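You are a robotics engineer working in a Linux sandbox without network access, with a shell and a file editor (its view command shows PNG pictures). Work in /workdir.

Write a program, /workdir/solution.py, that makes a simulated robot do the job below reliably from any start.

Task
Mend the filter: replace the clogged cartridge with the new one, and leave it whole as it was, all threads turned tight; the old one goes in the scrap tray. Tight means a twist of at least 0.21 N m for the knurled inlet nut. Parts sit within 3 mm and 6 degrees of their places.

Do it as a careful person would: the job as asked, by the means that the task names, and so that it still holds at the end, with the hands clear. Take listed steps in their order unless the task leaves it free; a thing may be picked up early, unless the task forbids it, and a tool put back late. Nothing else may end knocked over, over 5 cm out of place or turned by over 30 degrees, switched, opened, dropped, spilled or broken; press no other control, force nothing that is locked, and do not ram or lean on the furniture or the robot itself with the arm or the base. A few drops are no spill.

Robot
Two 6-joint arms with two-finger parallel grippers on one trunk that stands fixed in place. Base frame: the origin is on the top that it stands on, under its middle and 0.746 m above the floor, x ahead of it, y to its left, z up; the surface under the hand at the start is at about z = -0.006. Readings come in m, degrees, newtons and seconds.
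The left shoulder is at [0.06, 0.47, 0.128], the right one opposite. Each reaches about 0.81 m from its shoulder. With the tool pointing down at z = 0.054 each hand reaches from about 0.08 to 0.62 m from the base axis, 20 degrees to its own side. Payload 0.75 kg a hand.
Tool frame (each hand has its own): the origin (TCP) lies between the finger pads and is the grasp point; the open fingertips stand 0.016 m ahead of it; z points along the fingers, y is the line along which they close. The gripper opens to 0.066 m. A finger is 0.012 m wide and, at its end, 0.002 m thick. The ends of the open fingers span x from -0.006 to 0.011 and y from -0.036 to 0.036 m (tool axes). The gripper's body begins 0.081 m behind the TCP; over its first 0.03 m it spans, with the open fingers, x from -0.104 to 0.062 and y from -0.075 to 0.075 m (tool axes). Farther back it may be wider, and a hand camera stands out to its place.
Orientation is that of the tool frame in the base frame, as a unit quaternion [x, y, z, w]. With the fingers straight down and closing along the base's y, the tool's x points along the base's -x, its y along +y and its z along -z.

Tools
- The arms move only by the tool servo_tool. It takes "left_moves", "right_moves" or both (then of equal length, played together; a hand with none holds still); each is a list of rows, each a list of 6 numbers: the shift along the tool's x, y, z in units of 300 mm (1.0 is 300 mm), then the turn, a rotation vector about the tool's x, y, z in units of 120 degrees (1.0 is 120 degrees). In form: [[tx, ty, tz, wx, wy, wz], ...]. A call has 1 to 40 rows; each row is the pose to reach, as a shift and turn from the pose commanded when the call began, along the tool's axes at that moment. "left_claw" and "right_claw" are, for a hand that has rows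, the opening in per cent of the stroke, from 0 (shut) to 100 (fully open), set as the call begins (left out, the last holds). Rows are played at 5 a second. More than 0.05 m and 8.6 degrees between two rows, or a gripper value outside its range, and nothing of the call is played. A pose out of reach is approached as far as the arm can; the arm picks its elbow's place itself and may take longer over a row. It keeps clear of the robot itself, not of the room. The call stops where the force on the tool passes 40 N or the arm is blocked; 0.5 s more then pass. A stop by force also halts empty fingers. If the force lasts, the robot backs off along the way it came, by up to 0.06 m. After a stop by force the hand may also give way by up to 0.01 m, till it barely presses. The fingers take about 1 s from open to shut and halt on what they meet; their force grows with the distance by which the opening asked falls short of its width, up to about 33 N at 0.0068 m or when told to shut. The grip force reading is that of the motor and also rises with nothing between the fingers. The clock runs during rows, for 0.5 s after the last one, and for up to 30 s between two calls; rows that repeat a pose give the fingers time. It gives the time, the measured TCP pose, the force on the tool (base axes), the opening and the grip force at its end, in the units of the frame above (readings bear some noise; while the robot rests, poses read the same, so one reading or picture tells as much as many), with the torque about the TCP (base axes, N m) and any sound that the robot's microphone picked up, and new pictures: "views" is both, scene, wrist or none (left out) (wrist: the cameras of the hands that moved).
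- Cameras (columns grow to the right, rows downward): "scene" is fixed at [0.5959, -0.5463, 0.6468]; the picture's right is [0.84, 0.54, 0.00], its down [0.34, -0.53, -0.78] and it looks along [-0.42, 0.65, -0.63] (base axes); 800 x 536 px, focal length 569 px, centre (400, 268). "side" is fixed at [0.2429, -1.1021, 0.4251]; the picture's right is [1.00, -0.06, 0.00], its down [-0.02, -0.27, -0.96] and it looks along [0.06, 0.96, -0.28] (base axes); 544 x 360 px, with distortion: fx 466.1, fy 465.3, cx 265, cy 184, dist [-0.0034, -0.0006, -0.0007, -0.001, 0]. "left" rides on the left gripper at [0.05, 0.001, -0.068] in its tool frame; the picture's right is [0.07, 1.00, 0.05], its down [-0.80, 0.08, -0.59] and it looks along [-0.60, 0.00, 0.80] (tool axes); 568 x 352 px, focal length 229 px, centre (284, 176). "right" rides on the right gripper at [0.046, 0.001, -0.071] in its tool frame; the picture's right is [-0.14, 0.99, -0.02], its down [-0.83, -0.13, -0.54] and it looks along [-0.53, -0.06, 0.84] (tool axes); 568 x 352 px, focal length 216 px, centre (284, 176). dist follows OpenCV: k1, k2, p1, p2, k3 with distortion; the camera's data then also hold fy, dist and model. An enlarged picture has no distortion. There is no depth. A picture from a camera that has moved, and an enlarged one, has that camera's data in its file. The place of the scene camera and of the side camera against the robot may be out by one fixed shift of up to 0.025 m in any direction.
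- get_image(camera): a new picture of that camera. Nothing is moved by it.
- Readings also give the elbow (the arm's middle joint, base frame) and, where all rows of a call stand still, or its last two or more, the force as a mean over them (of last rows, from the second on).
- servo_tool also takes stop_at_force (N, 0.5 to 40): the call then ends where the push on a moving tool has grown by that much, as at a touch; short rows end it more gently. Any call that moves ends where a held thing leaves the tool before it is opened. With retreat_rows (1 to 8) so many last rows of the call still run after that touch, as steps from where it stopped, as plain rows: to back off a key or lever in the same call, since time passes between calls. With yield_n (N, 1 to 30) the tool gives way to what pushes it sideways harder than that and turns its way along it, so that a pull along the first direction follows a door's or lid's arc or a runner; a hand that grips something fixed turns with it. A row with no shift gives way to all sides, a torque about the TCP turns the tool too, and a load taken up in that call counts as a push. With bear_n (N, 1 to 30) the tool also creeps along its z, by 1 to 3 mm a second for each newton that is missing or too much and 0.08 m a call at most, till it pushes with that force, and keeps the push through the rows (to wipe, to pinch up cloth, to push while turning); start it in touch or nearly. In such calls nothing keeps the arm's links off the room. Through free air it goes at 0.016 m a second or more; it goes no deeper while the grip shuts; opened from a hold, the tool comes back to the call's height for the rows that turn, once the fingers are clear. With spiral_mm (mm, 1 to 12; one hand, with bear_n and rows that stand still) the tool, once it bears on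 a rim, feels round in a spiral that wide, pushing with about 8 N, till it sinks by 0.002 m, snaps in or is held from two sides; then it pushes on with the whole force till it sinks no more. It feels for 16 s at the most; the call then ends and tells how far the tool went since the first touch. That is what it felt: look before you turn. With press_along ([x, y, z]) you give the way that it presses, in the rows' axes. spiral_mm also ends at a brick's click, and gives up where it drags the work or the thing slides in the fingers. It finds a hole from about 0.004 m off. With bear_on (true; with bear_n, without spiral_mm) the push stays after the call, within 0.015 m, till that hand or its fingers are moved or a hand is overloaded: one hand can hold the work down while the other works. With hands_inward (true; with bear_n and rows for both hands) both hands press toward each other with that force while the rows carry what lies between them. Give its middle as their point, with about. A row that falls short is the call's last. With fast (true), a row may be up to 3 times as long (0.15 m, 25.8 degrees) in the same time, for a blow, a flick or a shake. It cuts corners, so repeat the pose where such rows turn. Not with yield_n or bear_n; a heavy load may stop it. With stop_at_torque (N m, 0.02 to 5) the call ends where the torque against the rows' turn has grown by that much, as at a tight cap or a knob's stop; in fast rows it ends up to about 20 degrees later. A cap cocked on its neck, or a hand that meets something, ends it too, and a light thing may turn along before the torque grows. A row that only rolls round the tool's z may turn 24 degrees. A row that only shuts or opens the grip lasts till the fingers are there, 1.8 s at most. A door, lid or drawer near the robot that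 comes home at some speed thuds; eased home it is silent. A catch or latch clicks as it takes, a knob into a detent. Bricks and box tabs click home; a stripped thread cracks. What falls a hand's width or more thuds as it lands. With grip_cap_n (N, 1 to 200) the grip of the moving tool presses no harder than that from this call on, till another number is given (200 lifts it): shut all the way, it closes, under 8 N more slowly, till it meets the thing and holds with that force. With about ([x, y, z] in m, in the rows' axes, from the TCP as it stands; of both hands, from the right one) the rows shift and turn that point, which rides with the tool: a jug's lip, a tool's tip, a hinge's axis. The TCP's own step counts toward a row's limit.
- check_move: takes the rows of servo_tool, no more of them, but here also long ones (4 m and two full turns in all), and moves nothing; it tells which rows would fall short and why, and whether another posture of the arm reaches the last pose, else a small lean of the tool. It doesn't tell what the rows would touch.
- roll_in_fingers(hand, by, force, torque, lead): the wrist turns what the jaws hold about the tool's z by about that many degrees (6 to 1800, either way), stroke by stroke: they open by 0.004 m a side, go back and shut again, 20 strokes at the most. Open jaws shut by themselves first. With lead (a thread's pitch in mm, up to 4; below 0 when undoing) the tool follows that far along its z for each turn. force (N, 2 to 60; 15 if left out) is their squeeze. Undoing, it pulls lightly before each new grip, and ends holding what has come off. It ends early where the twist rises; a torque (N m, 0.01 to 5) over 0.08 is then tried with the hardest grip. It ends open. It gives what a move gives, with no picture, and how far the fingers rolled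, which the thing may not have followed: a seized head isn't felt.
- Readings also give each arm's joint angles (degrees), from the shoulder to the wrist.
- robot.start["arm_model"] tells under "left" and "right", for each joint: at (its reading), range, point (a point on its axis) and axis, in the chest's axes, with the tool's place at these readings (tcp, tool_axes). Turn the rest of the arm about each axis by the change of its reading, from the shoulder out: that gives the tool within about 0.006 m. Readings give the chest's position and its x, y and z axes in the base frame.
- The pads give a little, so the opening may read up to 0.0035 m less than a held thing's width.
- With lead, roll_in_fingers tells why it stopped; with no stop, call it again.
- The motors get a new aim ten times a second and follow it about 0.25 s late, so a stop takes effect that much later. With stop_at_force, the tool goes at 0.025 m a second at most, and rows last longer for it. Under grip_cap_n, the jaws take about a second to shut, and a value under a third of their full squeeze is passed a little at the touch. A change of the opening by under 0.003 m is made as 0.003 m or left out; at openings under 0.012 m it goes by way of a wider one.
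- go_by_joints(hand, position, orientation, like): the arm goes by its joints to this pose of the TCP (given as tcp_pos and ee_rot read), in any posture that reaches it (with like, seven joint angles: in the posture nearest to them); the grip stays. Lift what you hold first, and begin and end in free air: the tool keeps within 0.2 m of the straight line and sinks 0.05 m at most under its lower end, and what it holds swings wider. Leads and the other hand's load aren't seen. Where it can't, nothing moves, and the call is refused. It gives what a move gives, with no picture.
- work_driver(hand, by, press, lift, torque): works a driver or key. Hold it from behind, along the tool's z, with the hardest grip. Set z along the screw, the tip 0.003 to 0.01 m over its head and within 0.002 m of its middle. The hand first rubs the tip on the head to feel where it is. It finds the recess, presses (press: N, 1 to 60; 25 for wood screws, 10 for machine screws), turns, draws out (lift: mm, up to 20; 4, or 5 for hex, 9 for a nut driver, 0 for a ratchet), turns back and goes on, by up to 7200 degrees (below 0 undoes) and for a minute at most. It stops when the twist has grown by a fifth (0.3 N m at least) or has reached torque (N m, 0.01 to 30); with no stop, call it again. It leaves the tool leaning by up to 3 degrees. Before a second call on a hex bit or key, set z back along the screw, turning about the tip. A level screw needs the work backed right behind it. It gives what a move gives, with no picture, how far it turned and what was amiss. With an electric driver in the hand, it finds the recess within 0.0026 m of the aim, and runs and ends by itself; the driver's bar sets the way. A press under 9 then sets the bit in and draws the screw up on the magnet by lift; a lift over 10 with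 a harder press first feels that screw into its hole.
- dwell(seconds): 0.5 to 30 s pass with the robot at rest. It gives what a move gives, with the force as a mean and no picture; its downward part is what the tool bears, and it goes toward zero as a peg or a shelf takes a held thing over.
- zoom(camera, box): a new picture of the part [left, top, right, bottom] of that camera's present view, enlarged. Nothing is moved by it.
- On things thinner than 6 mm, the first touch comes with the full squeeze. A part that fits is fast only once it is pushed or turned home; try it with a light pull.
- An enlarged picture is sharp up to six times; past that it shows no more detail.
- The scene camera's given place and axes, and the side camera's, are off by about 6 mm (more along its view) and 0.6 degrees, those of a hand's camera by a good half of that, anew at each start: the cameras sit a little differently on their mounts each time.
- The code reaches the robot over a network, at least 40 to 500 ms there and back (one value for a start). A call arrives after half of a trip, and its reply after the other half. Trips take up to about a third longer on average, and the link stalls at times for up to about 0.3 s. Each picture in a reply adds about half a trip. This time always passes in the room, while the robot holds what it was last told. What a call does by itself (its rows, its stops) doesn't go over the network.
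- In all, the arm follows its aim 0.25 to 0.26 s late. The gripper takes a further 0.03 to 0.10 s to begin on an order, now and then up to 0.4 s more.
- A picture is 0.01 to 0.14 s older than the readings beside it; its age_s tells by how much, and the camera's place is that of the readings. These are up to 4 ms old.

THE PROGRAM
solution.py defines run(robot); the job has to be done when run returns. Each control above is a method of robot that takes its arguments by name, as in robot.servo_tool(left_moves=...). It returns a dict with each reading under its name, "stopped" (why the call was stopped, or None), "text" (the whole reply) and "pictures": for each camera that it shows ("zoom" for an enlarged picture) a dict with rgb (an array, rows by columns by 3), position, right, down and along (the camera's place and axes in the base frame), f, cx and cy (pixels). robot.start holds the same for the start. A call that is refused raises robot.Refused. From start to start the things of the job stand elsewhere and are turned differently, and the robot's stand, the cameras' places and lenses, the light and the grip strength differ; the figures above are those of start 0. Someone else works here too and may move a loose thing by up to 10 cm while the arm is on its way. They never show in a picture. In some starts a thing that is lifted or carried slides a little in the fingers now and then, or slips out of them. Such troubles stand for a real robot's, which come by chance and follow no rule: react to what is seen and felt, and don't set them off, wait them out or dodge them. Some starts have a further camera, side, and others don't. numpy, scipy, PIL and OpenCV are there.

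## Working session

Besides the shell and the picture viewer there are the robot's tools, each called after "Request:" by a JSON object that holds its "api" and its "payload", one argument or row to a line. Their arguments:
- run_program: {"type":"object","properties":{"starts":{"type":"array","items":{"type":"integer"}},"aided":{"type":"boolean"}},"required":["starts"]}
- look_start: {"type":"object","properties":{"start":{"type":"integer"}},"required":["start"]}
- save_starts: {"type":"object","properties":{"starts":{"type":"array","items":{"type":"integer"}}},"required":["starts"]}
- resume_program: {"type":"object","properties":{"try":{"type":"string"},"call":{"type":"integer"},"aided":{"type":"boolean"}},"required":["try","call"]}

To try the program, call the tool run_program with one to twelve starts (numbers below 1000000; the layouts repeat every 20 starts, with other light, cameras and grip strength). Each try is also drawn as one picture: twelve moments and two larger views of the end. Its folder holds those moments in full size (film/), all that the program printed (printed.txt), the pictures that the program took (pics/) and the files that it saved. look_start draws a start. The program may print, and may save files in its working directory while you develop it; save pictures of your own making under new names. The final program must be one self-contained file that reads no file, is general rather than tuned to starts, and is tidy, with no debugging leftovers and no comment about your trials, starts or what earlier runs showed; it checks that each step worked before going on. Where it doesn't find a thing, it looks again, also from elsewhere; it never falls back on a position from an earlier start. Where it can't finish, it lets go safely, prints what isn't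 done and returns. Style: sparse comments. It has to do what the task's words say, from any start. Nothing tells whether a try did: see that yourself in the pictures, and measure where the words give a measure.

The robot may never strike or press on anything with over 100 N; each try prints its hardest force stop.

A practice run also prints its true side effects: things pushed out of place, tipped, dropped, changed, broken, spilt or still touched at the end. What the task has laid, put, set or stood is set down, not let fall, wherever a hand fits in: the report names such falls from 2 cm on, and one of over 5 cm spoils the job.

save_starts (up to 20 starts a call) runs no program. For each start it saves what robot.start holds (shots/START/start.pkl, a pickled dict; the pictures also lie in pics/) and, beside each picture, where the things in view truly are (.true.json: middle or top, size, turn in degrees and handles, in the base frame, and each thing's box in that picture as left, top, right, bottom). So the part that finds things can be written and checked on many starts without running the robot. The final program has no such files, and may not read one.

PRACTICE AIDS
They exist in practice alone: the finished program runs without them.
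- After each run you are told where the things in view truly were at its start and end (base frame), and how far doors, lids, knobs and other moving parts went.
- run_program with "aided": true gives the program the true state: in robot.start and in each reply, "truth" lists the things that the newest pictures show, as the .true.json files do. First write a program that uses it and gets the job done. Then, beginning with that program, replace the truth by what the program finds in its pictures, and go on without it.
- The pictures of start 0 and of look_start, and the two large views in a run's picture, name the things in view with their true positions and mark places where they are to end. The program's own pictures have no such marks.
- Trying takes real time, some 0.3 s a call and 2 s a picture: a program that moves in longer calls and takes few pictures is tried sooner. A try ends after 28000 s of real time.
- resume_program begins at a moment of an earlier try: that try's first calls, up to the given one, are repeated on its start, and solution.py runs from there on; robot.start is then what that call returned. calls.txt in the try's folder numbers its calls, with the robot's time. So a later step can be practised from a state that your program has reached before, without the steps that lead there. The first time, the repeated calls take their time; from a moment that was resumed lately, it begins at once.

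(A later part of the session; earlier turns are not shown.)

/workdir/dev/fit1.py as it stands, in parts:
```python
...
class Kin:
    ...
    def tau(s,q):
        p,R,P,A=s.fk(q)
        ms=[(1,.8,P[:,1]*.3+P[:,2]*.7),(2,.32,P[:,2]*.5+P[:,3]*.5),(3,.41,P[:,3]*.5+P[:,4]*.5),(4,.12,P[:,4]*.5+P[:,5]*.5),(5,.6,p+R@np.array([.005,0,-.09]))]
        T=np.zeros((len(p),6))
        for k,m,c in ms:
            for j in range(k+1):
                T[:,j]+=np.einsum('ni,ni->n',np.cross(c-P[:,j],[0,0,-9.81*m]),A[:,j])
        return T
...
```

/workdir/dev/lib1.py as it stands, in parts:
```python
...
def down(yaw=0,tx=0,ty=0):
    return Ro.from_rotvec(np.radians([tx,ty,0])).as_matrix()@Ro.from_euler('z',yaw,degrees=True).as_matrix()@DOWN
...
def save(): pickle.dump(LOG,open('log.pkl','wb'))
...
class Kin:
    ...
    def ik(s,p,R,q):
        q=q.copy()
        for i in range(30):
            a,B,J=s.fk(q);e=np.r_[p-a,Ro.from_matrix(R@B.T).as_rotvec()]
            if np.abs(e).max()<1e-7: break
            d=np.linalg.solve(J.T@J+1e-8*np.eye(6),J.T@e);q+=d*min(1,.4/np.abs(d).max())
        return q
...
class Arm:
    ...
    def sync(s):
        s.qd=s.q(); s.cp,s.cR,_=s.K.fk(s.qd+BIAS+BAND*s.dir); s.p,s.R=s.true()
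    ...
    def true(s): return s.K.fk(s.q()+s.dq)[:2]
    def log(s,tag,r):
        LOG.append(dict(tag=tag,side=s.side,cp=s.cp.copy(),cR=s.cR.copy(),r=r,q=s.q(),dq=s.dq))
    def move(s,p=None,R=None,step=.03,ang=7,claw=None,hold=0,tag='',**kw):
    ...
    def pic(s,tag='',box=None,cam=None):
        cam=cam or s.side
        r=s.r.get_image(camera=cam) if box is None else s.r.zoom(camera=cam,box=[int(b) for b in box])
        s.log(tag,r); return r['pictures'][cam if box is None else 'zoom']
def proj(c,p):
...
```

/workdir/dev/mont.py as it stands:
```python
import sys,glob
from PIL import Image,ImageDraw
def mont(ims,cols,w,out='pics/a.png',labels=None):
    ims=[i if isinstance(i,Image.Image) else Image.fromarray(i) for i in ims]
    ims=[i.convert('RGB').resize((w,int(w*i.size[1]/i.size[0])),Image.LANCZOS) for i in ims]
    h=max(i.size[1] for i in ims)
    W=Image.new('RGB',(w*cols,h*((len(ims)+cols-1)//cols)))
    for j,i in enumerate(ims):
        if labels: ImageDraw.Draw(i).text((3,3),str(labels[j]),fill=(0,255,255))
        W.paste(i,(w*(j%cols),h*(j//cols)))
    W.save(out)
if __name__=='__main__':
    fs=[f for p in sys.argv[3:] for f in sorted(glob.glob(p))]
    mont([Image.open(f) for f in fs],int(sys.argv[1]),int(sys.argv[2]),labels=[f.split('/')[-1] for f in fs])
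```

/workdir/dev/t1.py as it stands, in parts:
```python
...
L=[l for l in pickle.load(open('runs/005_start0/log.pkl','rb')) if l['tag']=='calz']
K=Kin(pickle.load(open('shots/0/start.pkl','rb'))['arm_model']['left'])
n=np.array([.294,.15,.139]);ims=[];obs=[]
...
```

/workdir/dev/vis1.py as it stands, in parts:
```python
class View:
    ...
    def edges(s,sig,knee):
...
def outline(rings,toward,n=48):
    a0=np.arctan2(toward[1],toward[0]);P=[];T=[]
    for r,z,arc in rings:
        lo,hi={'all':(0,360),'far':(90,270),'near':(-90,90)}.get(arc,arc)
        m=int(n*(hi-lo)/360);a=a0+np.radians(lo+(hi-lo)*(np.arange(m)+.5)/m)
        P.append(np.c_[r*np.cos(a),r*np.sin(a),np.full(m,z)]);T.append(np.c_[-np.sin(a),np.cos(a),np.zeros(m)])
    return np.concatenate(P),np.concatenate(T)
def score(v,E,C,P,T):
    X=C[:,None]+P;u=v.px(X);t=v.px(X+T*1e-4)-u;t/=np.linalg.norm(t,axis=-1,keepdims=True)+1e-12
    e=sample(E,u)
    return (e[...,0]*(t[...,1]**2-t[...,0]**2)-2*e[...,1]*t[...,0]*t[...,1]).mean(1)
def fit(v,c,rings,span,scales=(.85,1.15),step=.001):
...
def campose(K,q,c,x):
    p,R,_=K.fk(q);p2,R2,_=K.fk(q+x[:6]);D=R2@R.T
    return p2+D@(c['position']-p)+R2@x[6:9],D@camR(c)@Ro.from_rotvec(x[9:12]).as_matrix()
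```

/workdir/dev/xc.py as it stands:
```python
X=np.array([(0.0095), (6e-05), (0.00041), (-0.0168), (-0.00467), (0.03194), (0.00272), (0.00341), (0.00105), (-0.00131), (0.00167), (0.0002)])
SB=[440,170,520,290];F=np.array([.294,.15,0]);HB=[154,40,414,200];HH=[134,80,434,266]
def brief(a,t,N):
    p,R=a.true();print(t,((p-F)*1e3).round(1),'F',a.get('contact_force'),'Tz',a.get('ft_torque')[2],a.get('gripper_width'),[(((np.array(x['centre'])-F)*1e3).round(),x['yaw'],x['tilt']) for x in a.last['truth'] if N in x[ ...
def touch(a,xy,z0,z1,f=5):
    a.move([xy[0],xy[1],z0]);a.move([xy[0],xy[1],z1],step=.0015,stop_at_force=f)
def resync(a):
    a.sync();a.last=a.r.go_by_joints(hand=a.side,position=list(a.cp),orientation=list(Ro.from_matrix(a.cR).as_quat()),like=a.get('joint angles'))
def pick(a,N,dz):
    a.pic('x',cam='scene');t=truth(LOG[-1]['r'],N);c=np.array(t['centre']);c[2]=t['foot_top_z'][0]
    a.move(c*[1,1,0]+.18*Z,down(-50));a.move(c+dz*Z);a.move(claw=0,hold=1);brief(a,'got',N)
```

Request:
{"api": "resume_program", "payload": {
  "try": "009_start0",
  "call": 232,
  "aided": true
}}

```text
start 0: the program ran to its end; ended at 558 s after 70 calls; force stops 0; side effects: sf nut is still touched; picture: runs/010_start0/film.png
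truly, at the start (base frame, m): new cartridge middle [0.271, 0.016, 0.005], turned 84.0 degrees; filter shell middle [0.294, 0.15, 0.073], turned -82.0 degrees; knurled inlet nut middle [0.294, 0.15, 0.126], turned 91.0 degrees; scrap top [0.4, -0.15, -0.003], turned -86.0 degrees; leaflet middle [0.517, 0.198, 0.135], turned -71.0 degrees; scrap tray middle [0.4, -0.15, 0.004], turned -86.0 degrees
truly, at the end (base frame, m): mineral cartridge middle [0.295, 0.151, 0.051], turned -84.0 degrees; new cartridge middle [0.271, 0.016, 0.005], turned 84.0 degrees; carbon cartridge middle [0.295, 0.15, 0.096], turned -84.0 degrees; filter shell middle [0.295, 0.151, 0.073], turned -84.0 degrees; knurled inlet nut middle [0.294, 0.15, 0.125], turned 44.0 degrees; clogged cartridge middle [0.295, 0.15, 0.073], turned -84.0 degrees; scrap top [0.4, -0.15, -0.003], turned -86.0 degrees; leaflet middle [0.517, 0.198, 0.135], turned -71.0 degrees; scrap tray middle [0.4, -0.15, 0.004], turned -86.0 degrees
.,   0., 125.]), 44.0, 0)] []
-14.7 -14.6 [-18.1   5.8 137.8] F [-0.3, 0.3, 0.7] Tz -0.03 0.0 [(array([  0.,   0., 125.]), 44.0, 0)] ['stopped in row 2 (left hand): the held thing left ']
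-17.7 -17.5 [-18.2   5.9 137.7] F [1.8, -1.8, 4.6] Tz 0.02 0.0 [(array([  0.,   0., 125.]), 44.0, 0)] []
-20.7 -20.5 [-18.2   6.1 137.6] F [1.1, -1.6, 4.7] Tz -0.01 0.0 [(array([  0.,   0., 125.]), 44.0, 0)] []
-23.7 -23.6 [-18.2   6.3 137.5] F [1.1, -1.1, 5.1] Tz 0.01 0.0 [(array([  0.,   0., 125.]), 44.0, 0)] []
-26.7 -26.2 [-18.2   6.3 137.5] F [0.3, -1.4, 4.1] Tz 0.06 0.0 [(array([  0.,   0., 125.]), 44.0, 0)] []
-29.7 -29.5 [-18.2   6.4 137.4] F [1.1, -0.7, 3.9] Tz 0.03 0.0 [(array([  0.,   0., 125.]), 44.0, 0)] []
-32.7 -32.2 [-18.2   6.6 137.4] F [-0.3, 2.5, 2.1] Tz 0.06 0.0 [(array([  0.,   0., 125.]), 44.0, 0)] []
-35.7 -35.2 [-18.1   6.8 137.4] F [-0.8, 1.6, 3.0] Tz 0.0 0.0 [(array([  0.,   0., 125.]), 44.0, 0)] []
-38.7 -37.9 [-18.1   6.9 137.4] F [-0.6, 1.9, 2.0] Tz 0.06 0.0 [(array([  0.,   0., 125.]), 44.0, 0)] []
-41.7 -41.1 [-18.1   7.1 137.4] F [-0.5, 2.3, 2.1] Tz 0.07 0.0 [(array([  0.,   0., 125.]), 44.0, 0)] []
-44.7 -43.9 [-18.2   7.3 137.4] F [-2.0, 4.0, 2.3] Tz 0.12 0.0 [(array([  0.,   0., 125.]), 44.0, 0)] []
-47.7 -46.6 [-18.1   7.9 137.5] F [-1.9, 5.4, 4.1] Tz 0.12 0.0 [(array([  0.,   0., 125.]), 44.0, 0)] []
-50.7 -49.5 [-18.1   8.4 137.5] F [-2.8, 6.4, 3.4] Tz 0.11 0.0 [(array([  0.,   0., 125.]), 44.0, 0)] []
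-53.7 -52.2 [-18.1   8.8 137.4] F [-3.2, 5.2, 5.0] Tz 0.18 0.0 [(array([  0.,   0., 125.]), 44.0, 0)] []
-56.7 -55.2 [-18.    9.3 137.5] F [-3.5, 5.6, 4.7] Tz 0.15 0.0 [(array([  0.,   0., 125.]), 44.0, 0)] []
-59.7 -58.1 [-17.9   9.9 137.6] F [-4.1, 7.4, 5.8] Tz 0.15 0.0 [(array([  0.,   0., 125.]), 44.0, 0)] []
-62.7 -61.0 [-17.8  10.4 137.6] F [-4.0, 8.6, 6.4] Tz 0.14 0.0 [(array([  0.,   0., 125.]), 44.0, 0)] []
-65.7 -64.5 [-17.7  10.9 137.3] F [-4.3, 10.5, 4.7] Tz 0.14 0.0 [(array([  0.,   0., 125.]), 44.0, 0)] []
-68.7 -67.5 [-17.5  11.4 137.3] F [-4.8, 9.8, 4.9] Tz 0.14 0.0 [(array([  0.,   0., 125.]), 44.0, 0)] []
-71.7 -70.3 [-17.3  11.7 137.4] F [-3.1, 8.2, 6.1] Tz 0.15 0.0 [(array([  0.,   0., 125.]), 44.0, 0)] []
-74.7 -73.1 [-17.1  12.1 137.4] F [-3.0, 6.0, 6.2] Tz 0.13 0.0 [(array([  0.,   0., 125.]), 44.0, 0)] []
-77.7 -76.2 [-16.8  12.7 137.7] F [-5.1, 10.7, 6.7] Tz 0.1 0.0 [(array([  0.,   0., 125.]), 44.0, 0)] []
-80.7 -78.7 [-16.6  13.  137.7] F [-4.8, 11.5, 6.7] Tz 0.17 0.0 [(array([  0.,   0., 125.]), 44.0, 0)] []
```

```bash
cd /workdir && head -24 runs/010*/printed.txt | cut -c1-170; tail -1 runs/010*/calls.txt
```

```text
over [  0.2  -0.2 149.3] F [-0.1, 0.6, 1.5] Tz 0.01 0.029 [(array([  1.,   0., 139.]), 84.0, 3)] []
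touch [ -0.1  -0.  143.4] F [-0.8, 1.2, 0.3] Tz 0.0 0.029 [(array([  0.,   0., 134.]), 84.0, 0)] ['stopped in row 5 (left hand): the force on the too']
turn 456.5 [  0.2   0.3 142.8] F [3.3, -2.8, 2.5] Tz 0.04 0.029 [(array([  0.,   0., 133.]), -95.0, 0)] []
turn 464.8 [  1.1   1.3 142.4] F [1.7, -0.1, 0.5] Tz 0.01 0.029 [(array([  0.,   0., 132.]), 85.0, 0)] []
turn 472.3 [  2.    2.  141.7] F [2.7, -1.3, 0.2] Tz -0.01 0.029 [(array([  0.,   0., 131.]), -95.0, 0)] []
turn 479.6 [  1.3   1.3 140.4] F [3.3, -2.4, 0.4] Tz 0.04 0.029 [(array([  0.,   0., 130.]), 86.0, 0)] []
turn 487.1 [  1.6   1.8 139.9] F [2.6, -1.5, 0.6] Tz 0.0 0.029 [(array([  0.,   0., 130.]), -94.0, 0)] []
turn 494.8 [  1.3   1.3 139.1] F [1.9, -0.3, -0.3] Tz 0.02 0.029 [(array([  0.,   0., 129.]), 86.0, 0)] []
turn 502.4 [  1.7   1.7 138.1] F [2.6, -1.1, -0.2] Tz 0.03 0.029 [(array([  0.,   0., 128.]), -94.0, 0)] []
turn 509.9 [  1.2   1.6 137.5] F [0.9, 1.5, 0.0] Tz 0.03 0.029 [(array([  0.,   0., 127.]), 87.0, 0)] []
turn 517.6 [  1.3   1.3 136.5] F [3.8, -1.5, 0.7] Tz 0.06 0.029 [(array([  0.,   0., 126.]), -93.0, 0)] []
turn 525.0 [  0.9   1.1 136.2] F [1.8, 0.8, 0.2] Tz 0.02 0.029 [(array([  0.,   0., 125.]), 87.0, 0)] []
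turn 531.6 [-10.7   1.4 135.4] F [-10.1, 8.3, 7.5] Tz 0.19 0.0244 [(array([  0.,   0., 125.]), 44.0, 0)] ['stopped in row 5 (left hand): the torque grew by t']
-5.694643296332106
-8.7 -7.0 [-12.6   1.7 135.7] F [-6.7, 3.4, 2.0] Tz 0.26 0.0217 [(array([  0.,   0., 125.]), 44.0, 0)] []
-11.7 -10.3 [-14.9   2.9 136.1] F [-12.9, 10.8, 3.8] Tz 0.2 0.0174 [(array([  0.,   0., 125.]), 44.0, 0)] []
-14.7 -14.6 [-18.1   5.8 137.8] F [-0.3, 0.3, 0.7] Tz -0.03 0.0 [(array([  0.,   0., 125.]), 44.0, 0)] ['stopped in row 2 (left hand): the held thing left ']
-17.7 -17.5 [-18.2   5.9 137.7] F [1.8, -1.8, 4.6] Tz 0.02 0.0 [(array([  0.,   0., 125.]), 44.0, 0)] []
-20.7 -20.5 [-18.2   6.1 137.6] F [1.1, -1.6, 4.7] Tz -0.01 0.0 [(array([  0.,   0., 125.]), 44.0, 0)] []
-23.7 -23.6 [-18.2   6.3 137.5] F [1.1, -1.1, 5.1] Tz 0.01 0.0 [(array([  0.,   0., 125.]), 44.0, 0)] []
-26.7 -26.2 [-18.2   6.3 137.5] F [0.3, -1.4, 4.1] Tz 0.06 0.0 [(array([  0.,   0., 125.]), 44.0, 0)] []
-29.7 -29.5 [-18.2   6.4 137.4] F [1.1, -0.7, 3.9] Tz 0.03 0.0 [(array([  0.,   0., 125.]), 44.0, 0)] []
-32.7 -32.2 [-18.2   6.6 137.4] F [-0.3, 2.5, 2.1] Tz 0.06 0.0 [(array([  0.,   0., 125.]), 44.0, 0)] []
-35.7 -35.2 [-18.1   6.8 137.4] F [-0.8, 1.6, 3.0] Tz 0.0 0.0 [(array([  0.,   0., 125.]), 44.0, 0)] []
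302 558.1 s servo_tool
```

```bash
cd /workdir && grep -n " 52[4-9]\| 53[0-2]" runs/010*/calls.txt; cat > dev/x9.py <<'EOF'
def yaw(R): return np.degrees(np.arctan2(-R[1,0],-R[0,0]))
def run(robot):
    a=Arm(robot,'left');a.dq=X[:6];a.sync();a.move(claw=100,hold=1);a.move(F+.17*Z);resync(a)
    G=F+[.0003,.0003,0]
    a.move(G+.16*Z,down(40));a.move(G+.14*Z);a.move(G+.1325*Z);a.move(claw=0,hold=1);brief(a,'grip','nut')
    w=20;a.move(R=down(w))
    for i in range(30):
        w-=1.5;a.move(R=down(w),hold=2);brief(a,f'{w:.1f} {yaw(a.true()[1]):.1f}','nut')
        if np.linalg.norm((a.true()[0]-F)[:2])>.005: break
    save()
EOF
cat dev/lib1.py dev/vis1.py dev/xc.py dev/x9.py > solution.py
```

```text
273:273 525.0 s servo_tool
274:274 526.3 s servo_tool
275:275 528.8 s servo_tool
276:276 530.2 s servo_tool
277:277 531.6 s servo_tool
278:278 532.6 s servo_tool
```

Request:
{"api": "resume_program", "payload": {
  "try": "010_start0",
  "call": 275,
  "aided": true
}}

```text
start 0: the program ran to its end; ended at 574 s after 38 calls; force stops 0; side effects: sf nut is still touched; picture: runs/011_start0/film.png
truly, at the start (base frame, m): new cartridge middle [0.271, 0.016, 0.005], turned 84.0 degrees; filter shell middle [0.294, 0.15, 0.073], turned -82.0 degrees; knurled inlet nut middle [0.294, 0.15, 0.126], turned 91.0 degrees; scrap top [0.4, -0.15, -0.003], turned -86.0 degrees; leaflet middle [0.517, 0.198, 0.135], turned -71.0 degrees; scrap tray middle [0.4, -0.15, 0.004], turned -86.0 degrees
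truly, at the end (base frame, m): new cartridge middle [0.271, 0.016, 0.005], turned 84.0 degrees; filter shell middle [0.295, 0.151, 0.073], turned -85.0 degrees; knurled inlet nut middle [0.294, 0.15, 0.125], turned 43.0 degrees; scrap top [0.4, -0.15, -0.003], turned -86.0 degrees; leaflet middle [0.517, 0.198, 0.135], turned -71.0 degrees; scrap tray middle [0.4, -0.15, 0.004], turned -86.0 degrees
-1.7, 0.4, 2.1] Tz 0.0 0.029 [(array([  0.,   0., 125.]), 55.0, 0)] []
8.0 8.4 [  0.6   0.2 131.3] F [-1.1, 0.4, 2.2] Tz 0.02 0.029 [(array([  0.,   0., 125.]), 54.0, 0)] []
6.5 6.6 [  0.6   0.1 131.3] F [-1.1, 0.2, 1.0] Tz 0.04 0.029 [(array([  0.,   0., 125.]), 52.0, 0)] []
5.0 5.3 [  0.6   0.2 131.3] F [-1.3, 0.5, 2.5] Tz 0.02 0.029 [(array([  0.,   0., 125.]), 51.0, 0)] []
3.5 4.1 [  0.6   0.2 131.3] F [-1.2, 0.3, 2.0] Tz 0.07 0.029 [(array([  0.,   0., 125.]), 50.0, 0)] []
2.0 3.0 [  0.6   0.1 131.3] F [-0.2, 0.3, 2.6] Tz 0.17 0.029 [(array([  0.,   0., 125.]), 48.0, 0)] []
0.5 1.8 [  0.6   0.1 131.3] F [-0.7, 0.1, 1.9] Tz 0.23 0.029 [(array([  0.,   0., 125.]), 47.0, 0)] []
-1.0 1.1 [  0.6   0.  131.3] F [-2.6, -0.1, 1.9] Tz 0.29 0.029 [(array([  0.,   0., 125.]), 47.0, 0)] []
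-2.5 -0.0 [  0.6   0.  131.3] F [-1.9, 0.7, 1.4] Tz 0.42 0.029 [(array([  0.,   0., 125.]), 46.0, 0)] []
-4.0 -1.0 [  0.6   0.1 131.3] F [-2.2, 3.0, 2.2] Tz 0.44 0.029 [(array([  0.,   0., 125.]), 45.0, 0)] []
-5.5 -2.3 [  0.5   0.1 131.3] F [-4.0, 2.7, 1.0] Tz 0.51 0.029 [(array([  0.,   0., 125.]), 44.0, 0)] []
-7.0 -3.2 [  0.3   0.1 131.3] F [-4.8, 2.2, 1.9] Tz 0.53 0.029 [(array([  0.,   0., 125.]), 44.0, 0)] []
-8.5 -4.6 [  0.1   0.1 131.3] F [-4.0, 2.7, 2.1] Tz 0.58 0.029 [(array([  0.,   0., 125.]), 44.0, 0)] []
-10.0 -6.4 [ -0.4   0.3 131.2] F [-3.4, 2.0, -0.5] Tz 0.53 0.0293 [(array([  0.,   0., 125.]), 43.0, 0)] []
-11.5 -8.0 [ -0.6   0.3 131.1] F [-2.0, 2.6, 8.8] Tz 0.57 0.0293 [(array([  0.,   0., 125.]), 43.0, 0)] []
-13.0 -9.6 [ -0.8   0.4 131.1] F [-5.4, 4.4, 4.6] Tz 0.56 0.0296 [(array([  0.,   0., 125.]), 43.0, 0)] []
-14.5 -10.9 [ -1.1   0.3 131. ] F [-4.7, 2.5, 5.5] Tz 0.5 0.0296 [(array([  0.,   0., 125.]), 43.0, 0)] []
-16.0 -13.0 [ -1.6   0.4 131. ] F [-5.2, 3.6, 4.4] Tz 0.5 0.0296 [(array([  0.,   0., 125.]), 43.0, 0)] []
-17.5 -14.5 [ -1.9   0.7 131. ] F [-5.6, 3.2, 4.9] Tz 0.51 0.0296 [(array([  0.,   0., 125.]), 43.0, 0)] []
-19.0 -17.7 [ -2.7   1.  130.8] F [-6.5, 6.2, 3.3] Tz 0.23 0.0293 [(array([  0.,   0., 125.]), 43.0, 0)] []
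-20.5 -18.6 [ -2.8   1.1 130.8] F [-7.2, 6.8, 8.4] Tz 0.32 0.0293 [(array([  0.,   0., 125.]), 43.0, 0)] []
-22.0 -20.3 [ -3.1   1.4 130.8] F [-6.5, 6.2, 9.5] Tz 0.34 0.029 [(array([  0.,   0., 125.]), 43.0, 0)] []
-23.5 -21.7 [ -3.3   1.6 130.8] F [-6.4, 5.3, 8.5] Tz 0.31 0.029 [(array([  0.,   0., 125.]), 43.0, 0)] []
-25.0 -23.0 [ -3.5   1.8 130.8] F [-8.0, 7.6, 5.9] Tz 0.38 0.029 [(array([  0.,   0., 125.]), 43.0, 0)] []
```

```bash
cd /workdir && cat > dev/x10.py <<'EOF'
def run(robot):
    rng=np.random.default_rng(1)
    A={s:Arm(robot,s) for s in('left','right')}
    for s,sg in(('left',1),('right',-1)): A[s].move([.25,.47*sg,.25])
    for s,sg in(('left',1),('right',-1)):
        a=A[s]
        for i in range(12):
            r=rng.uniform(.22,.54);an=np.radians(rng.uniform(50,70))
            p=np.array([.06+r*np.cos(an),sg*(.47-r*np.sin(an)),.2]);a.move(p,down(-50*sg),tag='big')
            for j in range(3): a.move(p+rng.uniform(-.01,.01,3),tag='small')
        a.move([.25,.47*sg,.2],down(0));a.move([.25,.47*sg,.12])
    a.pic('scene',cam='scene');a.pic('side',cam='side')
    save()
EOF
cat dev/lib1.py dev/vis1.py dev/xc.py dev/x10.py > solution.py
cat > dev/lag.py <<'EOF'
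import sys,glob; sys.path.insert(0,'dev')
import fit1
exec(open('dev/lib1.py').read())
np.set_printoptions(precision=2)
for d in sys.argv[1:]:
  st=int(d.split('start')[1]);L=pickle.load(open(d+'/log.pkl','rb'))
  for side in('left','right'):
    m=pickle.load(open(f'shots/{st%20}/start.pkl','rb'))['arm_model'][side];K=Kin(m);K2=fit1.Kin(m)
    Ls=[l for l in L if l['side']==side and 'clock' in l['r']]
    q=np.array([l['q'] for l in Ls]);qc=np.array([K.ik(l['cp'],l['cR'],l['q']) for l in Ls]);tau=K2.tau(q)
    e=np.degrees(qc-q)[1:];dq=np.degrees(np.diff(q,axis=0));tau=tau[1:];out=''
    for j in range(6):
        ok=(np.abs(dq[:,j])>.15)&np.array([l['tag']=='small' for l in Ls[1:]])
        if ok.sum()<6: out+=f' | sd {e[:,j].std():.2f}';continue
        A=np.c_[np.ones(len(e)),np.sign(dq[:,j])]
        if j==1:A=np.c_[A,tau[:,j]-5,(tau[:,j]-5)*np.sign(dq[:,j])]
        x=np.linalg.lstsq(A[ok],e[ok,j],rcond=None)[0];out+=f' | {x} {(A[ok]@x-e[ok,j]).std():.2f}'
    print(st,side,out)
EOF
```

```text
(no output)
```

Request:
{"api": "run_program", "payload": {
  "starts": [10,17,3]
}}

```text
start 10: the program ran to its end; ended at 139 s after 104 calls; force stops 0; side effects: none; picture: runs/012_start10/film.png
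truly, at the start (base frame, m): new cartridge middle [0.338, 0.084, 0.005], turned -134.0 degrees; filter shell middle [0.224, 0.122, 0.075], turned -80.0 degrees; knurled inlet nut middle [0.224, 0.122, 0.129], turned -80.0 degrees; scrap top [0.35, -0.14, -0.002], turned -96.0 degrees; scrap tray middle [0.35, -0.14, 0.004], turned -96.0 degrees; leaflet middle [0.544, 0.068, 0.119], turned -91.0 degrees
truly, at the end (base frame, m): new cartridge middle [0.338, 0.084, 0.005], turned -134.0 degrees; filter shell middle [0.224, 0.122, 0.075], turned -80.0 degrees; knurled inlet nut middle [0.224, 0.122, 0.129], turned -80.0 degrees; scrap top [0.35, -0.14, -0.002], turned -96.0 degrees; scrap tray middle [0.35, -0.14, 0.004], turned -96.0 degrees

start 17: the program ran to its end; ended at 132 s after 104 calls; force stops 0; side effects: none; picture: runs/012_start17/film.png
truly, at the start (base frame, m): new cartridge middle [0.132, -0.121, 0.012], turned -148.0 degrees; filter shell middle [0.14, 0.081, 0.083], turned -92.0 degrees; knurled inlet nut middle [0.14, 0.081, 0.137], turned -92.0 degrees; scrap top [0.239, -0.058, 0.004], turned 99.0 degrees; leaflet middle [0.474, 0.12, 0.13], turned -94.0 degrees; scrap tray middle [0.239, -0.058, 0.011], turned 99.0 degrees
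truly, at the end (base frame, m): new cartridge middle [0.132, -0.121, 0.012], turned -148.0 degrees; filter shell middle [0.14, 0.081, 0.083], turned -92.0 degrees; knurled inlet nut middle [0.14, 0.081, 0.137], turned -92.0 degrees; scrap top [0.239, -0.058, 0.004], turned 99.0 degrees; leaflet middle [0.474, 0.12, 0.13], turned -94.0 degrees; scrap tray middle [0.239, -0.058, 0.011], turned 99.0 degrees

start 3: the program ran to its end; ended at 114 s after 104 calls; force stops 0; side effects: none; picture: runs/012_start3/film.png
truly, at the start (base frame, m): new cartridge middle [0.197, -0.007, 0.005], turned -16.0 degrees; filter shell middle [0.134, -0.115, 0.074], turned 79.0 degrees; knurled inlet nut middle [0.134, -0.115, 0.127], turned 79.0 degrees; scrap top [0.144, 0.191, -0.003], turned 70.0 degrees; scrap tray middle [0.144, 0.191, 0.004], turned 70.0 degrees
truly, at the end (base frame, m): new cartridge middle [0.197, -0.007, 0.005], turned -16.0 degrees; filter shell middle [0.134, -0.115, 0.074], turned 79.0 degrees; knurled inlet nut middle [0.134, -0.115, 0.127], turned 79.0 degrees; scrap top [0.144, 0.191, -0.003], turned 70.0 degrees; scrap tray middle [0.144, 0.191, 0.004], turned 70.0 degrees
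```

```bash
cd /workdir && python3 dev/lag.py runs/01[234]*; python3 dev/mont.py 3 500 'runs/01[234]*/pics/0[1-9]*scene.png' 'runs/01[234]*/pics/1*scene.png' 'runs/01[234]*/pics/1*side.png'
```

```text
10 left  | [0.1  0.15] 0.18 | [-0.86  0.67 -0.17  0.14] 0.25 | [-0.68  0.54] 0.46 | sd 0.09 | [0.01 0.27] 0.30 | [0.09 0.19] 0.21
10 right  | [-0.04  0.15] 0.18 | [-0.39  0.65 -0.01  0.1 ] 0.45 | [-0.79  0.46] 0.89 | sd 0.08 | [0.14 0.16] 0.43 | [-0.04  0.18] 0.19
17 left  | [-0.    0.08] 0.12 | [-0.76  0.69 -0.12  0.1 ] 0.20 | [-0.7   0.56] 0.33 | sd 0.08 | [0.11 0.31] 0.22 | [-0.05  0.19] 0.17
17 right  | [-0.01  0.16] 0.15 | [-0.74  0.61 -0.16  0.08] 0.15 | [-0.52  0.4 ] 0.26 | sd 0.09 | [-0.13  0.22] 0.19 | [-0.06  0.15] 0.18
3 left  | [0.   0.14] 0.14 | [-0.71  0.69 -0.14  0.14] 0.24 | [-0.62  0.61] 0.66 | sd 0.09 | [0.09 0.23] 0.48 | [0.02 0.2 ] 0.16
3 right  | [-0.11  0.15] 0.21 | [-0.76  0.7  -0.1   0.13] 0.45 | [-0.72  0.72] 0.84 | sd 0.08 | [0.07 0.31] 0.47 | [-0.11  0.22] 0.24
```

View /workdir/pics/a.png

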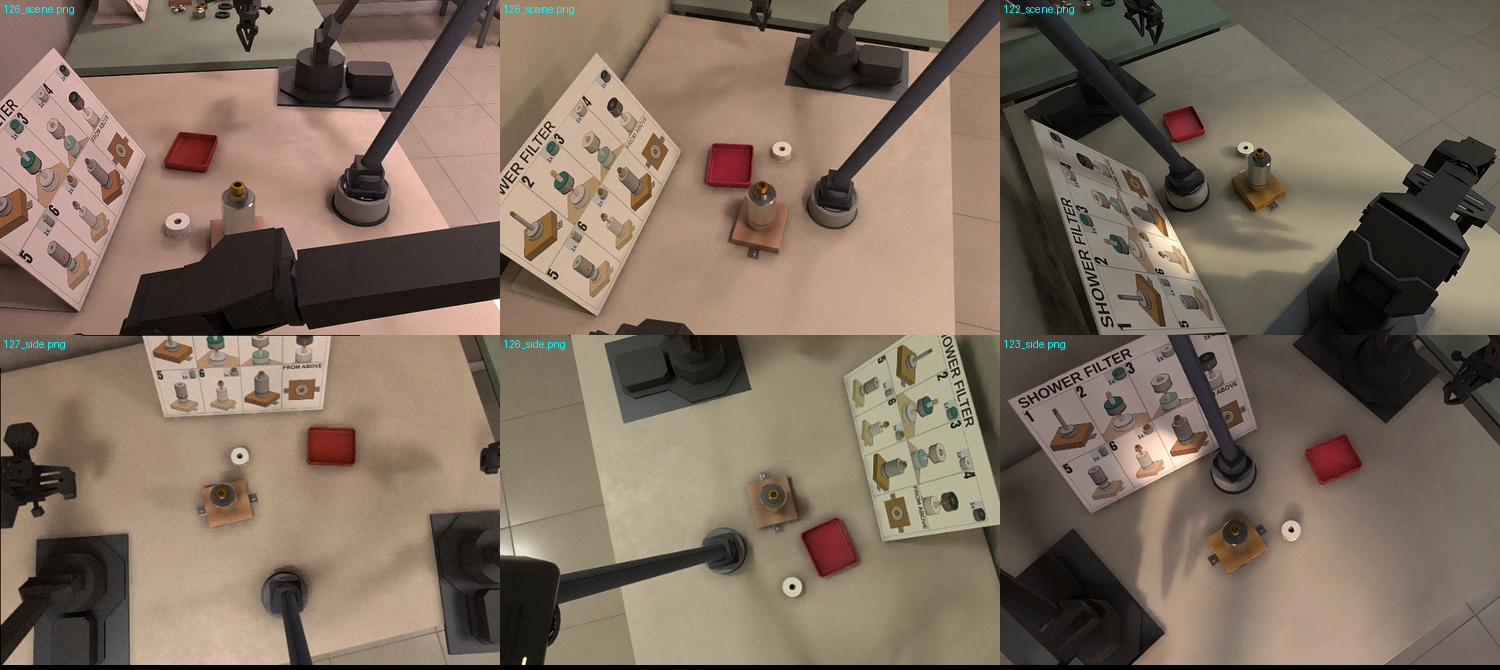

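```bash
cd /workdir && cat > dev/t2.py <<'EOF'
import sys; sys.path.insert(0,'dev')
exec(open('dev/lib1.py').read());exec(open('dev/vis1.py').read());exec(open('dev/xc.py').read())
from scipy.signal import find_peaks
K=Kin(pickle.load(open('shots/0/start.pkl','rb'))['arm_model']['left'])
def pics(d): return [l for l in pickle.load(open(f'runs/{d}_start0/log.pkl','rb')) if l['r']['pictures']]
A=pics('007');B=pics('008');C=[l for l in pics('005') if l['tag']=='calz']
k0=.972
def go(l,c,rings,name):
    cam=list(l['r']['pictures'].values())[0];v=View(cam,*campose(K,l['q'],cam,X))
    p,k,s=fit(v,c,rings,.008,(.98,1.02));out=f'{name} {(p*1e3).round(1)} k {k:.3f} s {s:.2f}'
    E=v.edges(1.,.3);rs=np.arange(.003,.03,.00005)
    for arc in((120,240),(-50,50)):
        S=np.array([score(v,E,p[None],*outline([(r,0,arc)],v.pos-p,96))[0] for r in rs]);i=find_peaks(S,prominence=.02)[0]
        out+='\n    '+' '.join(f'{rs[j]*1e3/k0:.2f}({S[j]:.2f})' for j in i)
    r=rings[0][0];zs=np.arange(.003,-.1,-.0001)
    S=np.array([score(v,E,p[None],*outline([(r,z,(-45,45))],v.pos-p,96))[0] for z in zs]);i=find_peaks(S,prominence=.04)[0]
    out+='\n    z '+' '.join(f'{zs[j]*1e3/k0:.1f}({S[j]:.2f})' for j in i)
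    print(out)
SH=[(.0265,-.0015,'far'),(.025,0,'all')];CA=[(.0209,0,'all')]
go(C[0],[.294,.15,.113],SH,'shell');go(C[3],[.294,.15,.113],SH,'shell');go(A[5],[.294,.15,.113],SH,'shell');go(A[6],[.294,.15,.113],SH,'shell');go(B[0],[.285,.286,.0725],SH,'shell')
go(B[2],[.294,.15,.107],CA,'carb');go(B[5],[.161,.126,.016],CA,'carb');go(B[4],[.295,.15,.170],CA,'carb');go(B[8],[.293,.152,.170],CA,'clog')
go(C[5],[.271,.016,.016],CA,'new')
go(A[4],[.201,.25,.019],[(.0096,-.0004,'far'),(.00605,0,'all')],'nut');go(A[3],[.199,.249,.2016],[(.0096,-.0004,'far'),(.00605,0,'all')],'nut')
go(A[4],[.201,.25,.0065],[(.015,0,'all')],'knurl');go(A[3],[.199,.249,.189],[(.015,0,'near')],'knurl')
for z in (.1225,.124,.1255):
  for i in (2,3): go(B[i],[.294,.15,z],[(.004,0,'all')],'stud')
EOF
python3 dev/t2.py
```

```text
shell [292.3 149.8 113. ] k 1.023 s 0.62
    4.22(-0.00) 5.45(-0.01) 9.41(0.35) 10.96(0.33) 16.41(0.14) 19.14(0.32) 20.11(0.26) 22.53(0.08) 26.65(0.55) 28.19(0.29)
    5.76(0.56) 9.21(0.06) 10.91(0.30) 11.83(0.26) 14.25(0.17) 17.64(0.01) 20.68(0.01) 23.92(0.54) 26.29(0.49) 28.14(0.08)
    z -50.6(0.40) -65.6(0.29)
shell [293.1 149.4 113. ] k 1.032 s 0.57
    6.28(0.11) 8.95(0.34) 10.39(0.34) 14.66(0.16) 18.57(0.31) 20.78(0.09) 21.76(0.03) 26.34(0.52) 27.83(0.37)
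    4.37(0.55) 6.89(0.28) 12.81(0.27) 14.45(0.38) 19.70(0.01) 24.38(0.37) 26.49(0.46) 28.24(0.17)
    z -31.4(0.30)
shell [293.6 150.3 113. ] k 0.983 s 0.75
    3.70(0.06) 9.10(0.37) 13.48(0.02) 16.31(0.02) 25.57(0.57)
    5.09(0.65) 5.92(0.63) 7.77(0.09) 10.91(0.02) 14.76(-0.00) 17.08(0.01) 20.94(0.01) 21.91(0.00) 25.26(0.61) 27.73(0.49)
    z -3.0(0.48) -64.0(0.42) -75.6(0.30) -89.0(0.18)
shell [294. 150. 113.] k 0.987 s 0.78
    4.12(-0.03) 5.09(-0.04) 6.53(-0.01) 11.42(0.22) 20.42(0.02) 25.57(0.60)
    5.30(0.66) 5.97(0.56) 7.92(0.08) 10.65(0.07) 14.66(0.00) 16.31(0.00) 18.57(0.01) 20.32(0.01) 22.27(0.03) 25.36(0.66) 27.93(0.41)
    z -3.1(0.43) -16.9(0.02) -66.4(0.47) -75.1(0.40)
shell [285.  286.4  72.5] k 0.979 s 0.67
    3.70(0.02) 5.45(0.19) 6.79(0.15) 9.41(0.02) 14.04(0.03) 25.41(0.45)
    6.33(0.23) 11.27(0.01) 13.43(0.03) 25.15(0.49) 27.52(0.19)
    z -1.0(0.20) -66.2(0.36) -73.7(0.32)
carb [293.7 150.1 107. ] k 0.999 s 0.77
    3.86(0.19) 6.84(-0.01) 8.80(-0.02) 12.86(0.09) 13.84(0.09) 15.69(0.17) 21.50(0.69)
    6.28(0.34) 7.66(0.17) 9.36(0.02) 10.49(0.04) 12.65(0.01) 13.94(0.02) 17.08(0.01) 21.55(0.27) 22.22(0.32) 22.94(0.26) 24.33(0.24) 25.10(0.17) 26.44(0.27)
    z -2.4(0.34) -5.1(0.27) -11.8(0.30) -18.5(0.54) -21.7(0.56) -25.4(0.42) -39.3(0.44) -44.8(0.57) -62.4(0.39) -67.9(0.49) -81.5(0.61)
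carb [159.6 126.2  16. ] k 1.013 s 0.77
    5.40(0.39) 6.58(0.51) 8.49(0.22) 11.16(0.01) 15.07(0.02) 19.29(0.01) 21.86(0.68) 28.60(0.01)
    4.73(0.10) 6.58(0.49) 7.51(0.38) 9.62(0.03) 13.73(0.01) 21.91(0.31) 22.43(0.26) 24.07(0.28) 24.64(0.28) 25.21(0.30)
    z -2.1(0.35) -21.5(0.64)
carb [294.5 150.1 170. ] k 0.987 s 0.72
    4.27(0.46) 5.40(0.55) 8.23(0.32) 10.08(0.03) 12.50(0.03) 17.28(0.03) 21.09(0.76) 26.03(0.04)
    5.76(-0.06) 7.36(0.33) 7.97(0.32) 11.32(0.00) 14.09(0.03) 16.51(0.01) 18.36(0.02) 21.19(0.35) 21.91(0.30) 23.10(0.29) 24.28(0.18) 25.41(0.22) 26.23(0.19) 28.40(0.16) 29.22(0.18)
    z 0.8(0.36) -1.1(0.28) -3.5(0.32) -7.0(0.29) -9.0(0.21) -11.2(0.26) -13.9(0.29) -17.9(0.29) -20.5(0.45) -24.1(0.50) -42.9(0.10) -84.3(0.05)
clog [293.2 151.6 170. ] k 1.018 s 0.74
    5.92(0.56) 8.49(0.15) 10.60(0.03) 12.24(0.02) 16.31(0.03) 21.97(0.69)
    3.86(0.08) 5.35(0.02) 7.00(0.63) 16.20(0.03) 19.55(0.02) 21.09(0.10) 21.91(0.29) 22.79(0.31) 23.97(0.04) 26.80(0.06) 28.40(0.14) 29.48(0.14)
    z 1.0(0.09) -0.8(0.28) -3.4(0.37) -12.3(-0.01) -18.7(0.48) -23.5(0.52) -48.6(0.02)
new [271.3  13.7  16. ] k 1.014 s 0.76
    5.45(0.62) 8.28(0.30) 21.86(0.41)
    7.10(0.73) 21.86(0.54)
    z -0.5(0.54) -19.0(0.32) -21.3(0.42) -23.6(0.30) -56.7(0.08) -100.7(0.11)
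nut [200.1 249.7  19. ] k 1.005 s 0.82
    4.58(0.05) 6.28(0.49) 9.72(0.71)
    3.60(0.16) 6.17(0.65) 8.02(0.07) 10.03(0.59) 13.43(0.22) 18.11(0.31) 21.86(0.15)
    z -0.5(0.59) -12.1(0.45) -31.1(0.41) -49.3(0.24)
nut [198.6 250.1 201.6] k 1.020 s 0.64
    4.12(0.04) 6.48(0.10) 7.72(0.03) 9.72(0.77) 12.71(0.05) 14.56(0.16) 18.72(0.03) 22.22(0.01) 27.37(-0.02)
    6.38(0.62) 9.41(0.49) 10.39(0.32) 16.77(0.07) 18.11(0.00) 19.03(-0.02) 21.30(0.17) 23.15(0.03) 24.74(0.08) 25.87(0.08) 26.90(0.07) 28.70(0.02)
    z 0.6(0.49) -0.8(0.31) -11.6(0.45) -22.0(0.43) -38.1(0.22)
knurl [200.4 249.1   6.5] k 1.000 s 0.78
    4.27(-0.00) 6.48(0.59) 11.83(0.25) 15.38(0.66)
    4.37(0.06) 6.43(0.49) 10.24(0.45) 15.43(0.51) 19.14(0.21)
    z 0.0(0.52) -15.8(0.31)
knurl [199.5 249.  189. ] k 1.020 s 0.70
    6.74(0.51) 9.16(-0.03) 10.75(-0.02) 12.35(-0.01) 15.84(0.10) 21.45(0.22) 25.36(0.01) 27.83(0.07)
    4.48(0.02) 5.25(-0.01) 6.38(-0.02) 7.25(-0.03) 8.44(0.00) 10.49(0.45) 13.07(-0.05) 15.74(0.56) 18.31(0.00) 19.29(0.02) 22.48(0.10) 24.38(0.02) 26.95(0.04)
    z -0.8(0.57) -15.9(0.25)
stud [294.6 149.4 122.5] k 1.080 s 0.49
    4.37(0.65) 9.16(0.39)
    4.06(0.05) 6.02(0.48) 8.13(-0.01) 10.91(0.21) 13.89(0.09) 14.97(0.07) 18.67(0.02) 21.55(0.01) 23.87(0.05) 24.85(0.07) 27.83(0.16) 29.68(0.10)
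    z 0.1(0.05) -2.2(0.28) -4.0(0.67) -10.3(-0.08) -13.9(0.61) -20.6(0.31) -23.6(0.35) -37.0(0.04) -44.1(0.04) -52.0(0.04) -57.8(0.03) -65.4(0.02) -72.8(0.20) -76.1(0.20) -81.3(0.31) -87.9(0.34) -93.6(0.28)
stud [294.4 149.  122.5] k 1.040 s 0.47
    4.32(0.74)
    5.71(0.22) 6.79(0.32) 8.90(-0.09) 10.19(-0.15) 10.80(-0.14) 14.51(0.09) 16.00(0.01) 20.42(0.10) 21.50(0.01) 24.49(0.02) 25.21(-0.00) 25.82(0.04) 27.31(0.04) 28.70(0.13) 29.73(0.12)
    z 2.1(0.02) 1.1(0.06) -3.2(0.53) -5.5(-0.03) -7.2(-0.14) -9.1(-0.11) -12.9(0.60) -19.8(0.27) -23.3(0.48) -35.8(0.05) -38.3(0.05) -51.3(0.27) -53.7(0.23) -57.1(0.31) -62.6(0.36) -69.0(0.41) -73.6(0.25) -88.3(0.42) -92.7(0.25) -99.6(-0.02)
stud [293.5 150.5 124. ] k 1.080 s 0.51
    4.73(0.66) 9.57(0.40) 25.21(0.02)
    3.60(0.03) 4.58(0.27) 5.45(0.53) 7.66(0.02) 10.29(0.24) 12.14(0.07) 13.07(0.09) 14.15(0.09) 20.52(0.03) 26.90(0.16) 27.93(0.09) 28.65(0.10) 29.58(0.11)
    z 1.1(0.07) -0.9(0.29) -2.8(0.65) -9.2(-0.07) -12.6(0.61) -21.7(0.36) -34.9(0.04) -41.9(0.06) -49.4(0.04) -55.2(0.03) -62.4(0.02) -69.7(0.20) -72.7(0.20) -77.9(0.30) -84.3(0.33) -89.9(0.27)
stud [293.7 150.9 124. ] k 1.040 s 0.55
    4.42(0.76) 24.59(0.03)
    4.78(0.28) 6.22(0.39) 8.59(-0.13) 9.88(-0.16) 13.58(0.12) 15.79(-0.02) 16.67(-0.01) 18.26(0.05) 19.39(0.08) 20.47(0.02) 20.99(0.02) 23.35(0.02) 23.92(0.03) 24.85(0.05) 25.87(0.02) 26.65(0.02) 28.14(0.15) 29.53(0.19)
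    z 2.3(0.04) -0.7(0.24) -2.7(0.61) -4.9(-0.07) -6.7(-0.15) -8.4(-0.12) -11.9(0.62) -18.5(0.26) -22.0(0.47) -25.9(0.05) -28.8(0.03) -32.1(0.03) -34.1(0.05) -36.0(0.04) -49.0(0.24) -51.3(0.23) -54.6(0.29) -60.0(0.37) -66.2(0.40) -70.3(0.23) -75.9(0.17) -84.4(0.39) -95.5(-0.03)
stud [293.  151.3 125.5] k 1.080 s 0.56
    4.63(0.66) 9.41(0.40) 24.74(0.02)
    3.34(0.03) 4.53(0.27) 5.35(0.54) 7.51(0.02) 10.03(0.24) 11.88(0.07) 12.76(0.08) 13.84(0.09) 20.16(0.03) 26.39(0.16) 27.47(0.09) 28.14(0.10) 29.01(0.10) 30.25(0.13)
    z 1.2(0.07) -0.8(0.29) -2.6(0.65) -8.7(-0.08) -12.1(0.62) -21.1(0.36) -34.1(0.04) -40.9(0.06) -48.3(0.04) -54.0(0.03) -61.1(0.02) -68.2(0.20) -71.2(0.20) -76.2(0.30) -82.6(0.33) -88.1(0.27) -100.7(0.41)
stud [292.5 152.3 125.5] k 1.065 s 0.67
    4.48(0.77) 24.13(0.03) 29.27(0.06)
    4.42(0.27) 5.86(0.43) 8.02(-0.10) 10.70(-0.11) 12.91(0.12) 15.90(-0.00) 17.54(0.05) 18.62(0.08) 19.60(0.01) 20.16(0.02) 23.05(0.02) 23.77(0.05) 25.57(0.05) 27.06(0.14) 28.40(0.19) 29.68(0.15) 30.66(0.11)
    z 2.6(0.03) 1.9(0.04) -0.4(0.23) -2.2(0.61) -4.3(-0.05) -6.0(-0.14) -7.7(-0.10) -11.1(0.62) -17.4(0.26) -20.9(0.47) -24.5(0.04) -30.5(0.04) -32.4(0.05) -34.2(0.05) -46.7(0.25) -49.1(0.24) -52.2(0.29) -57.3(0.37) -63.3(0.40) -67.3(0.24) -81.0(0.40) -91.6(-0.03) -97.6(0.01)
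```

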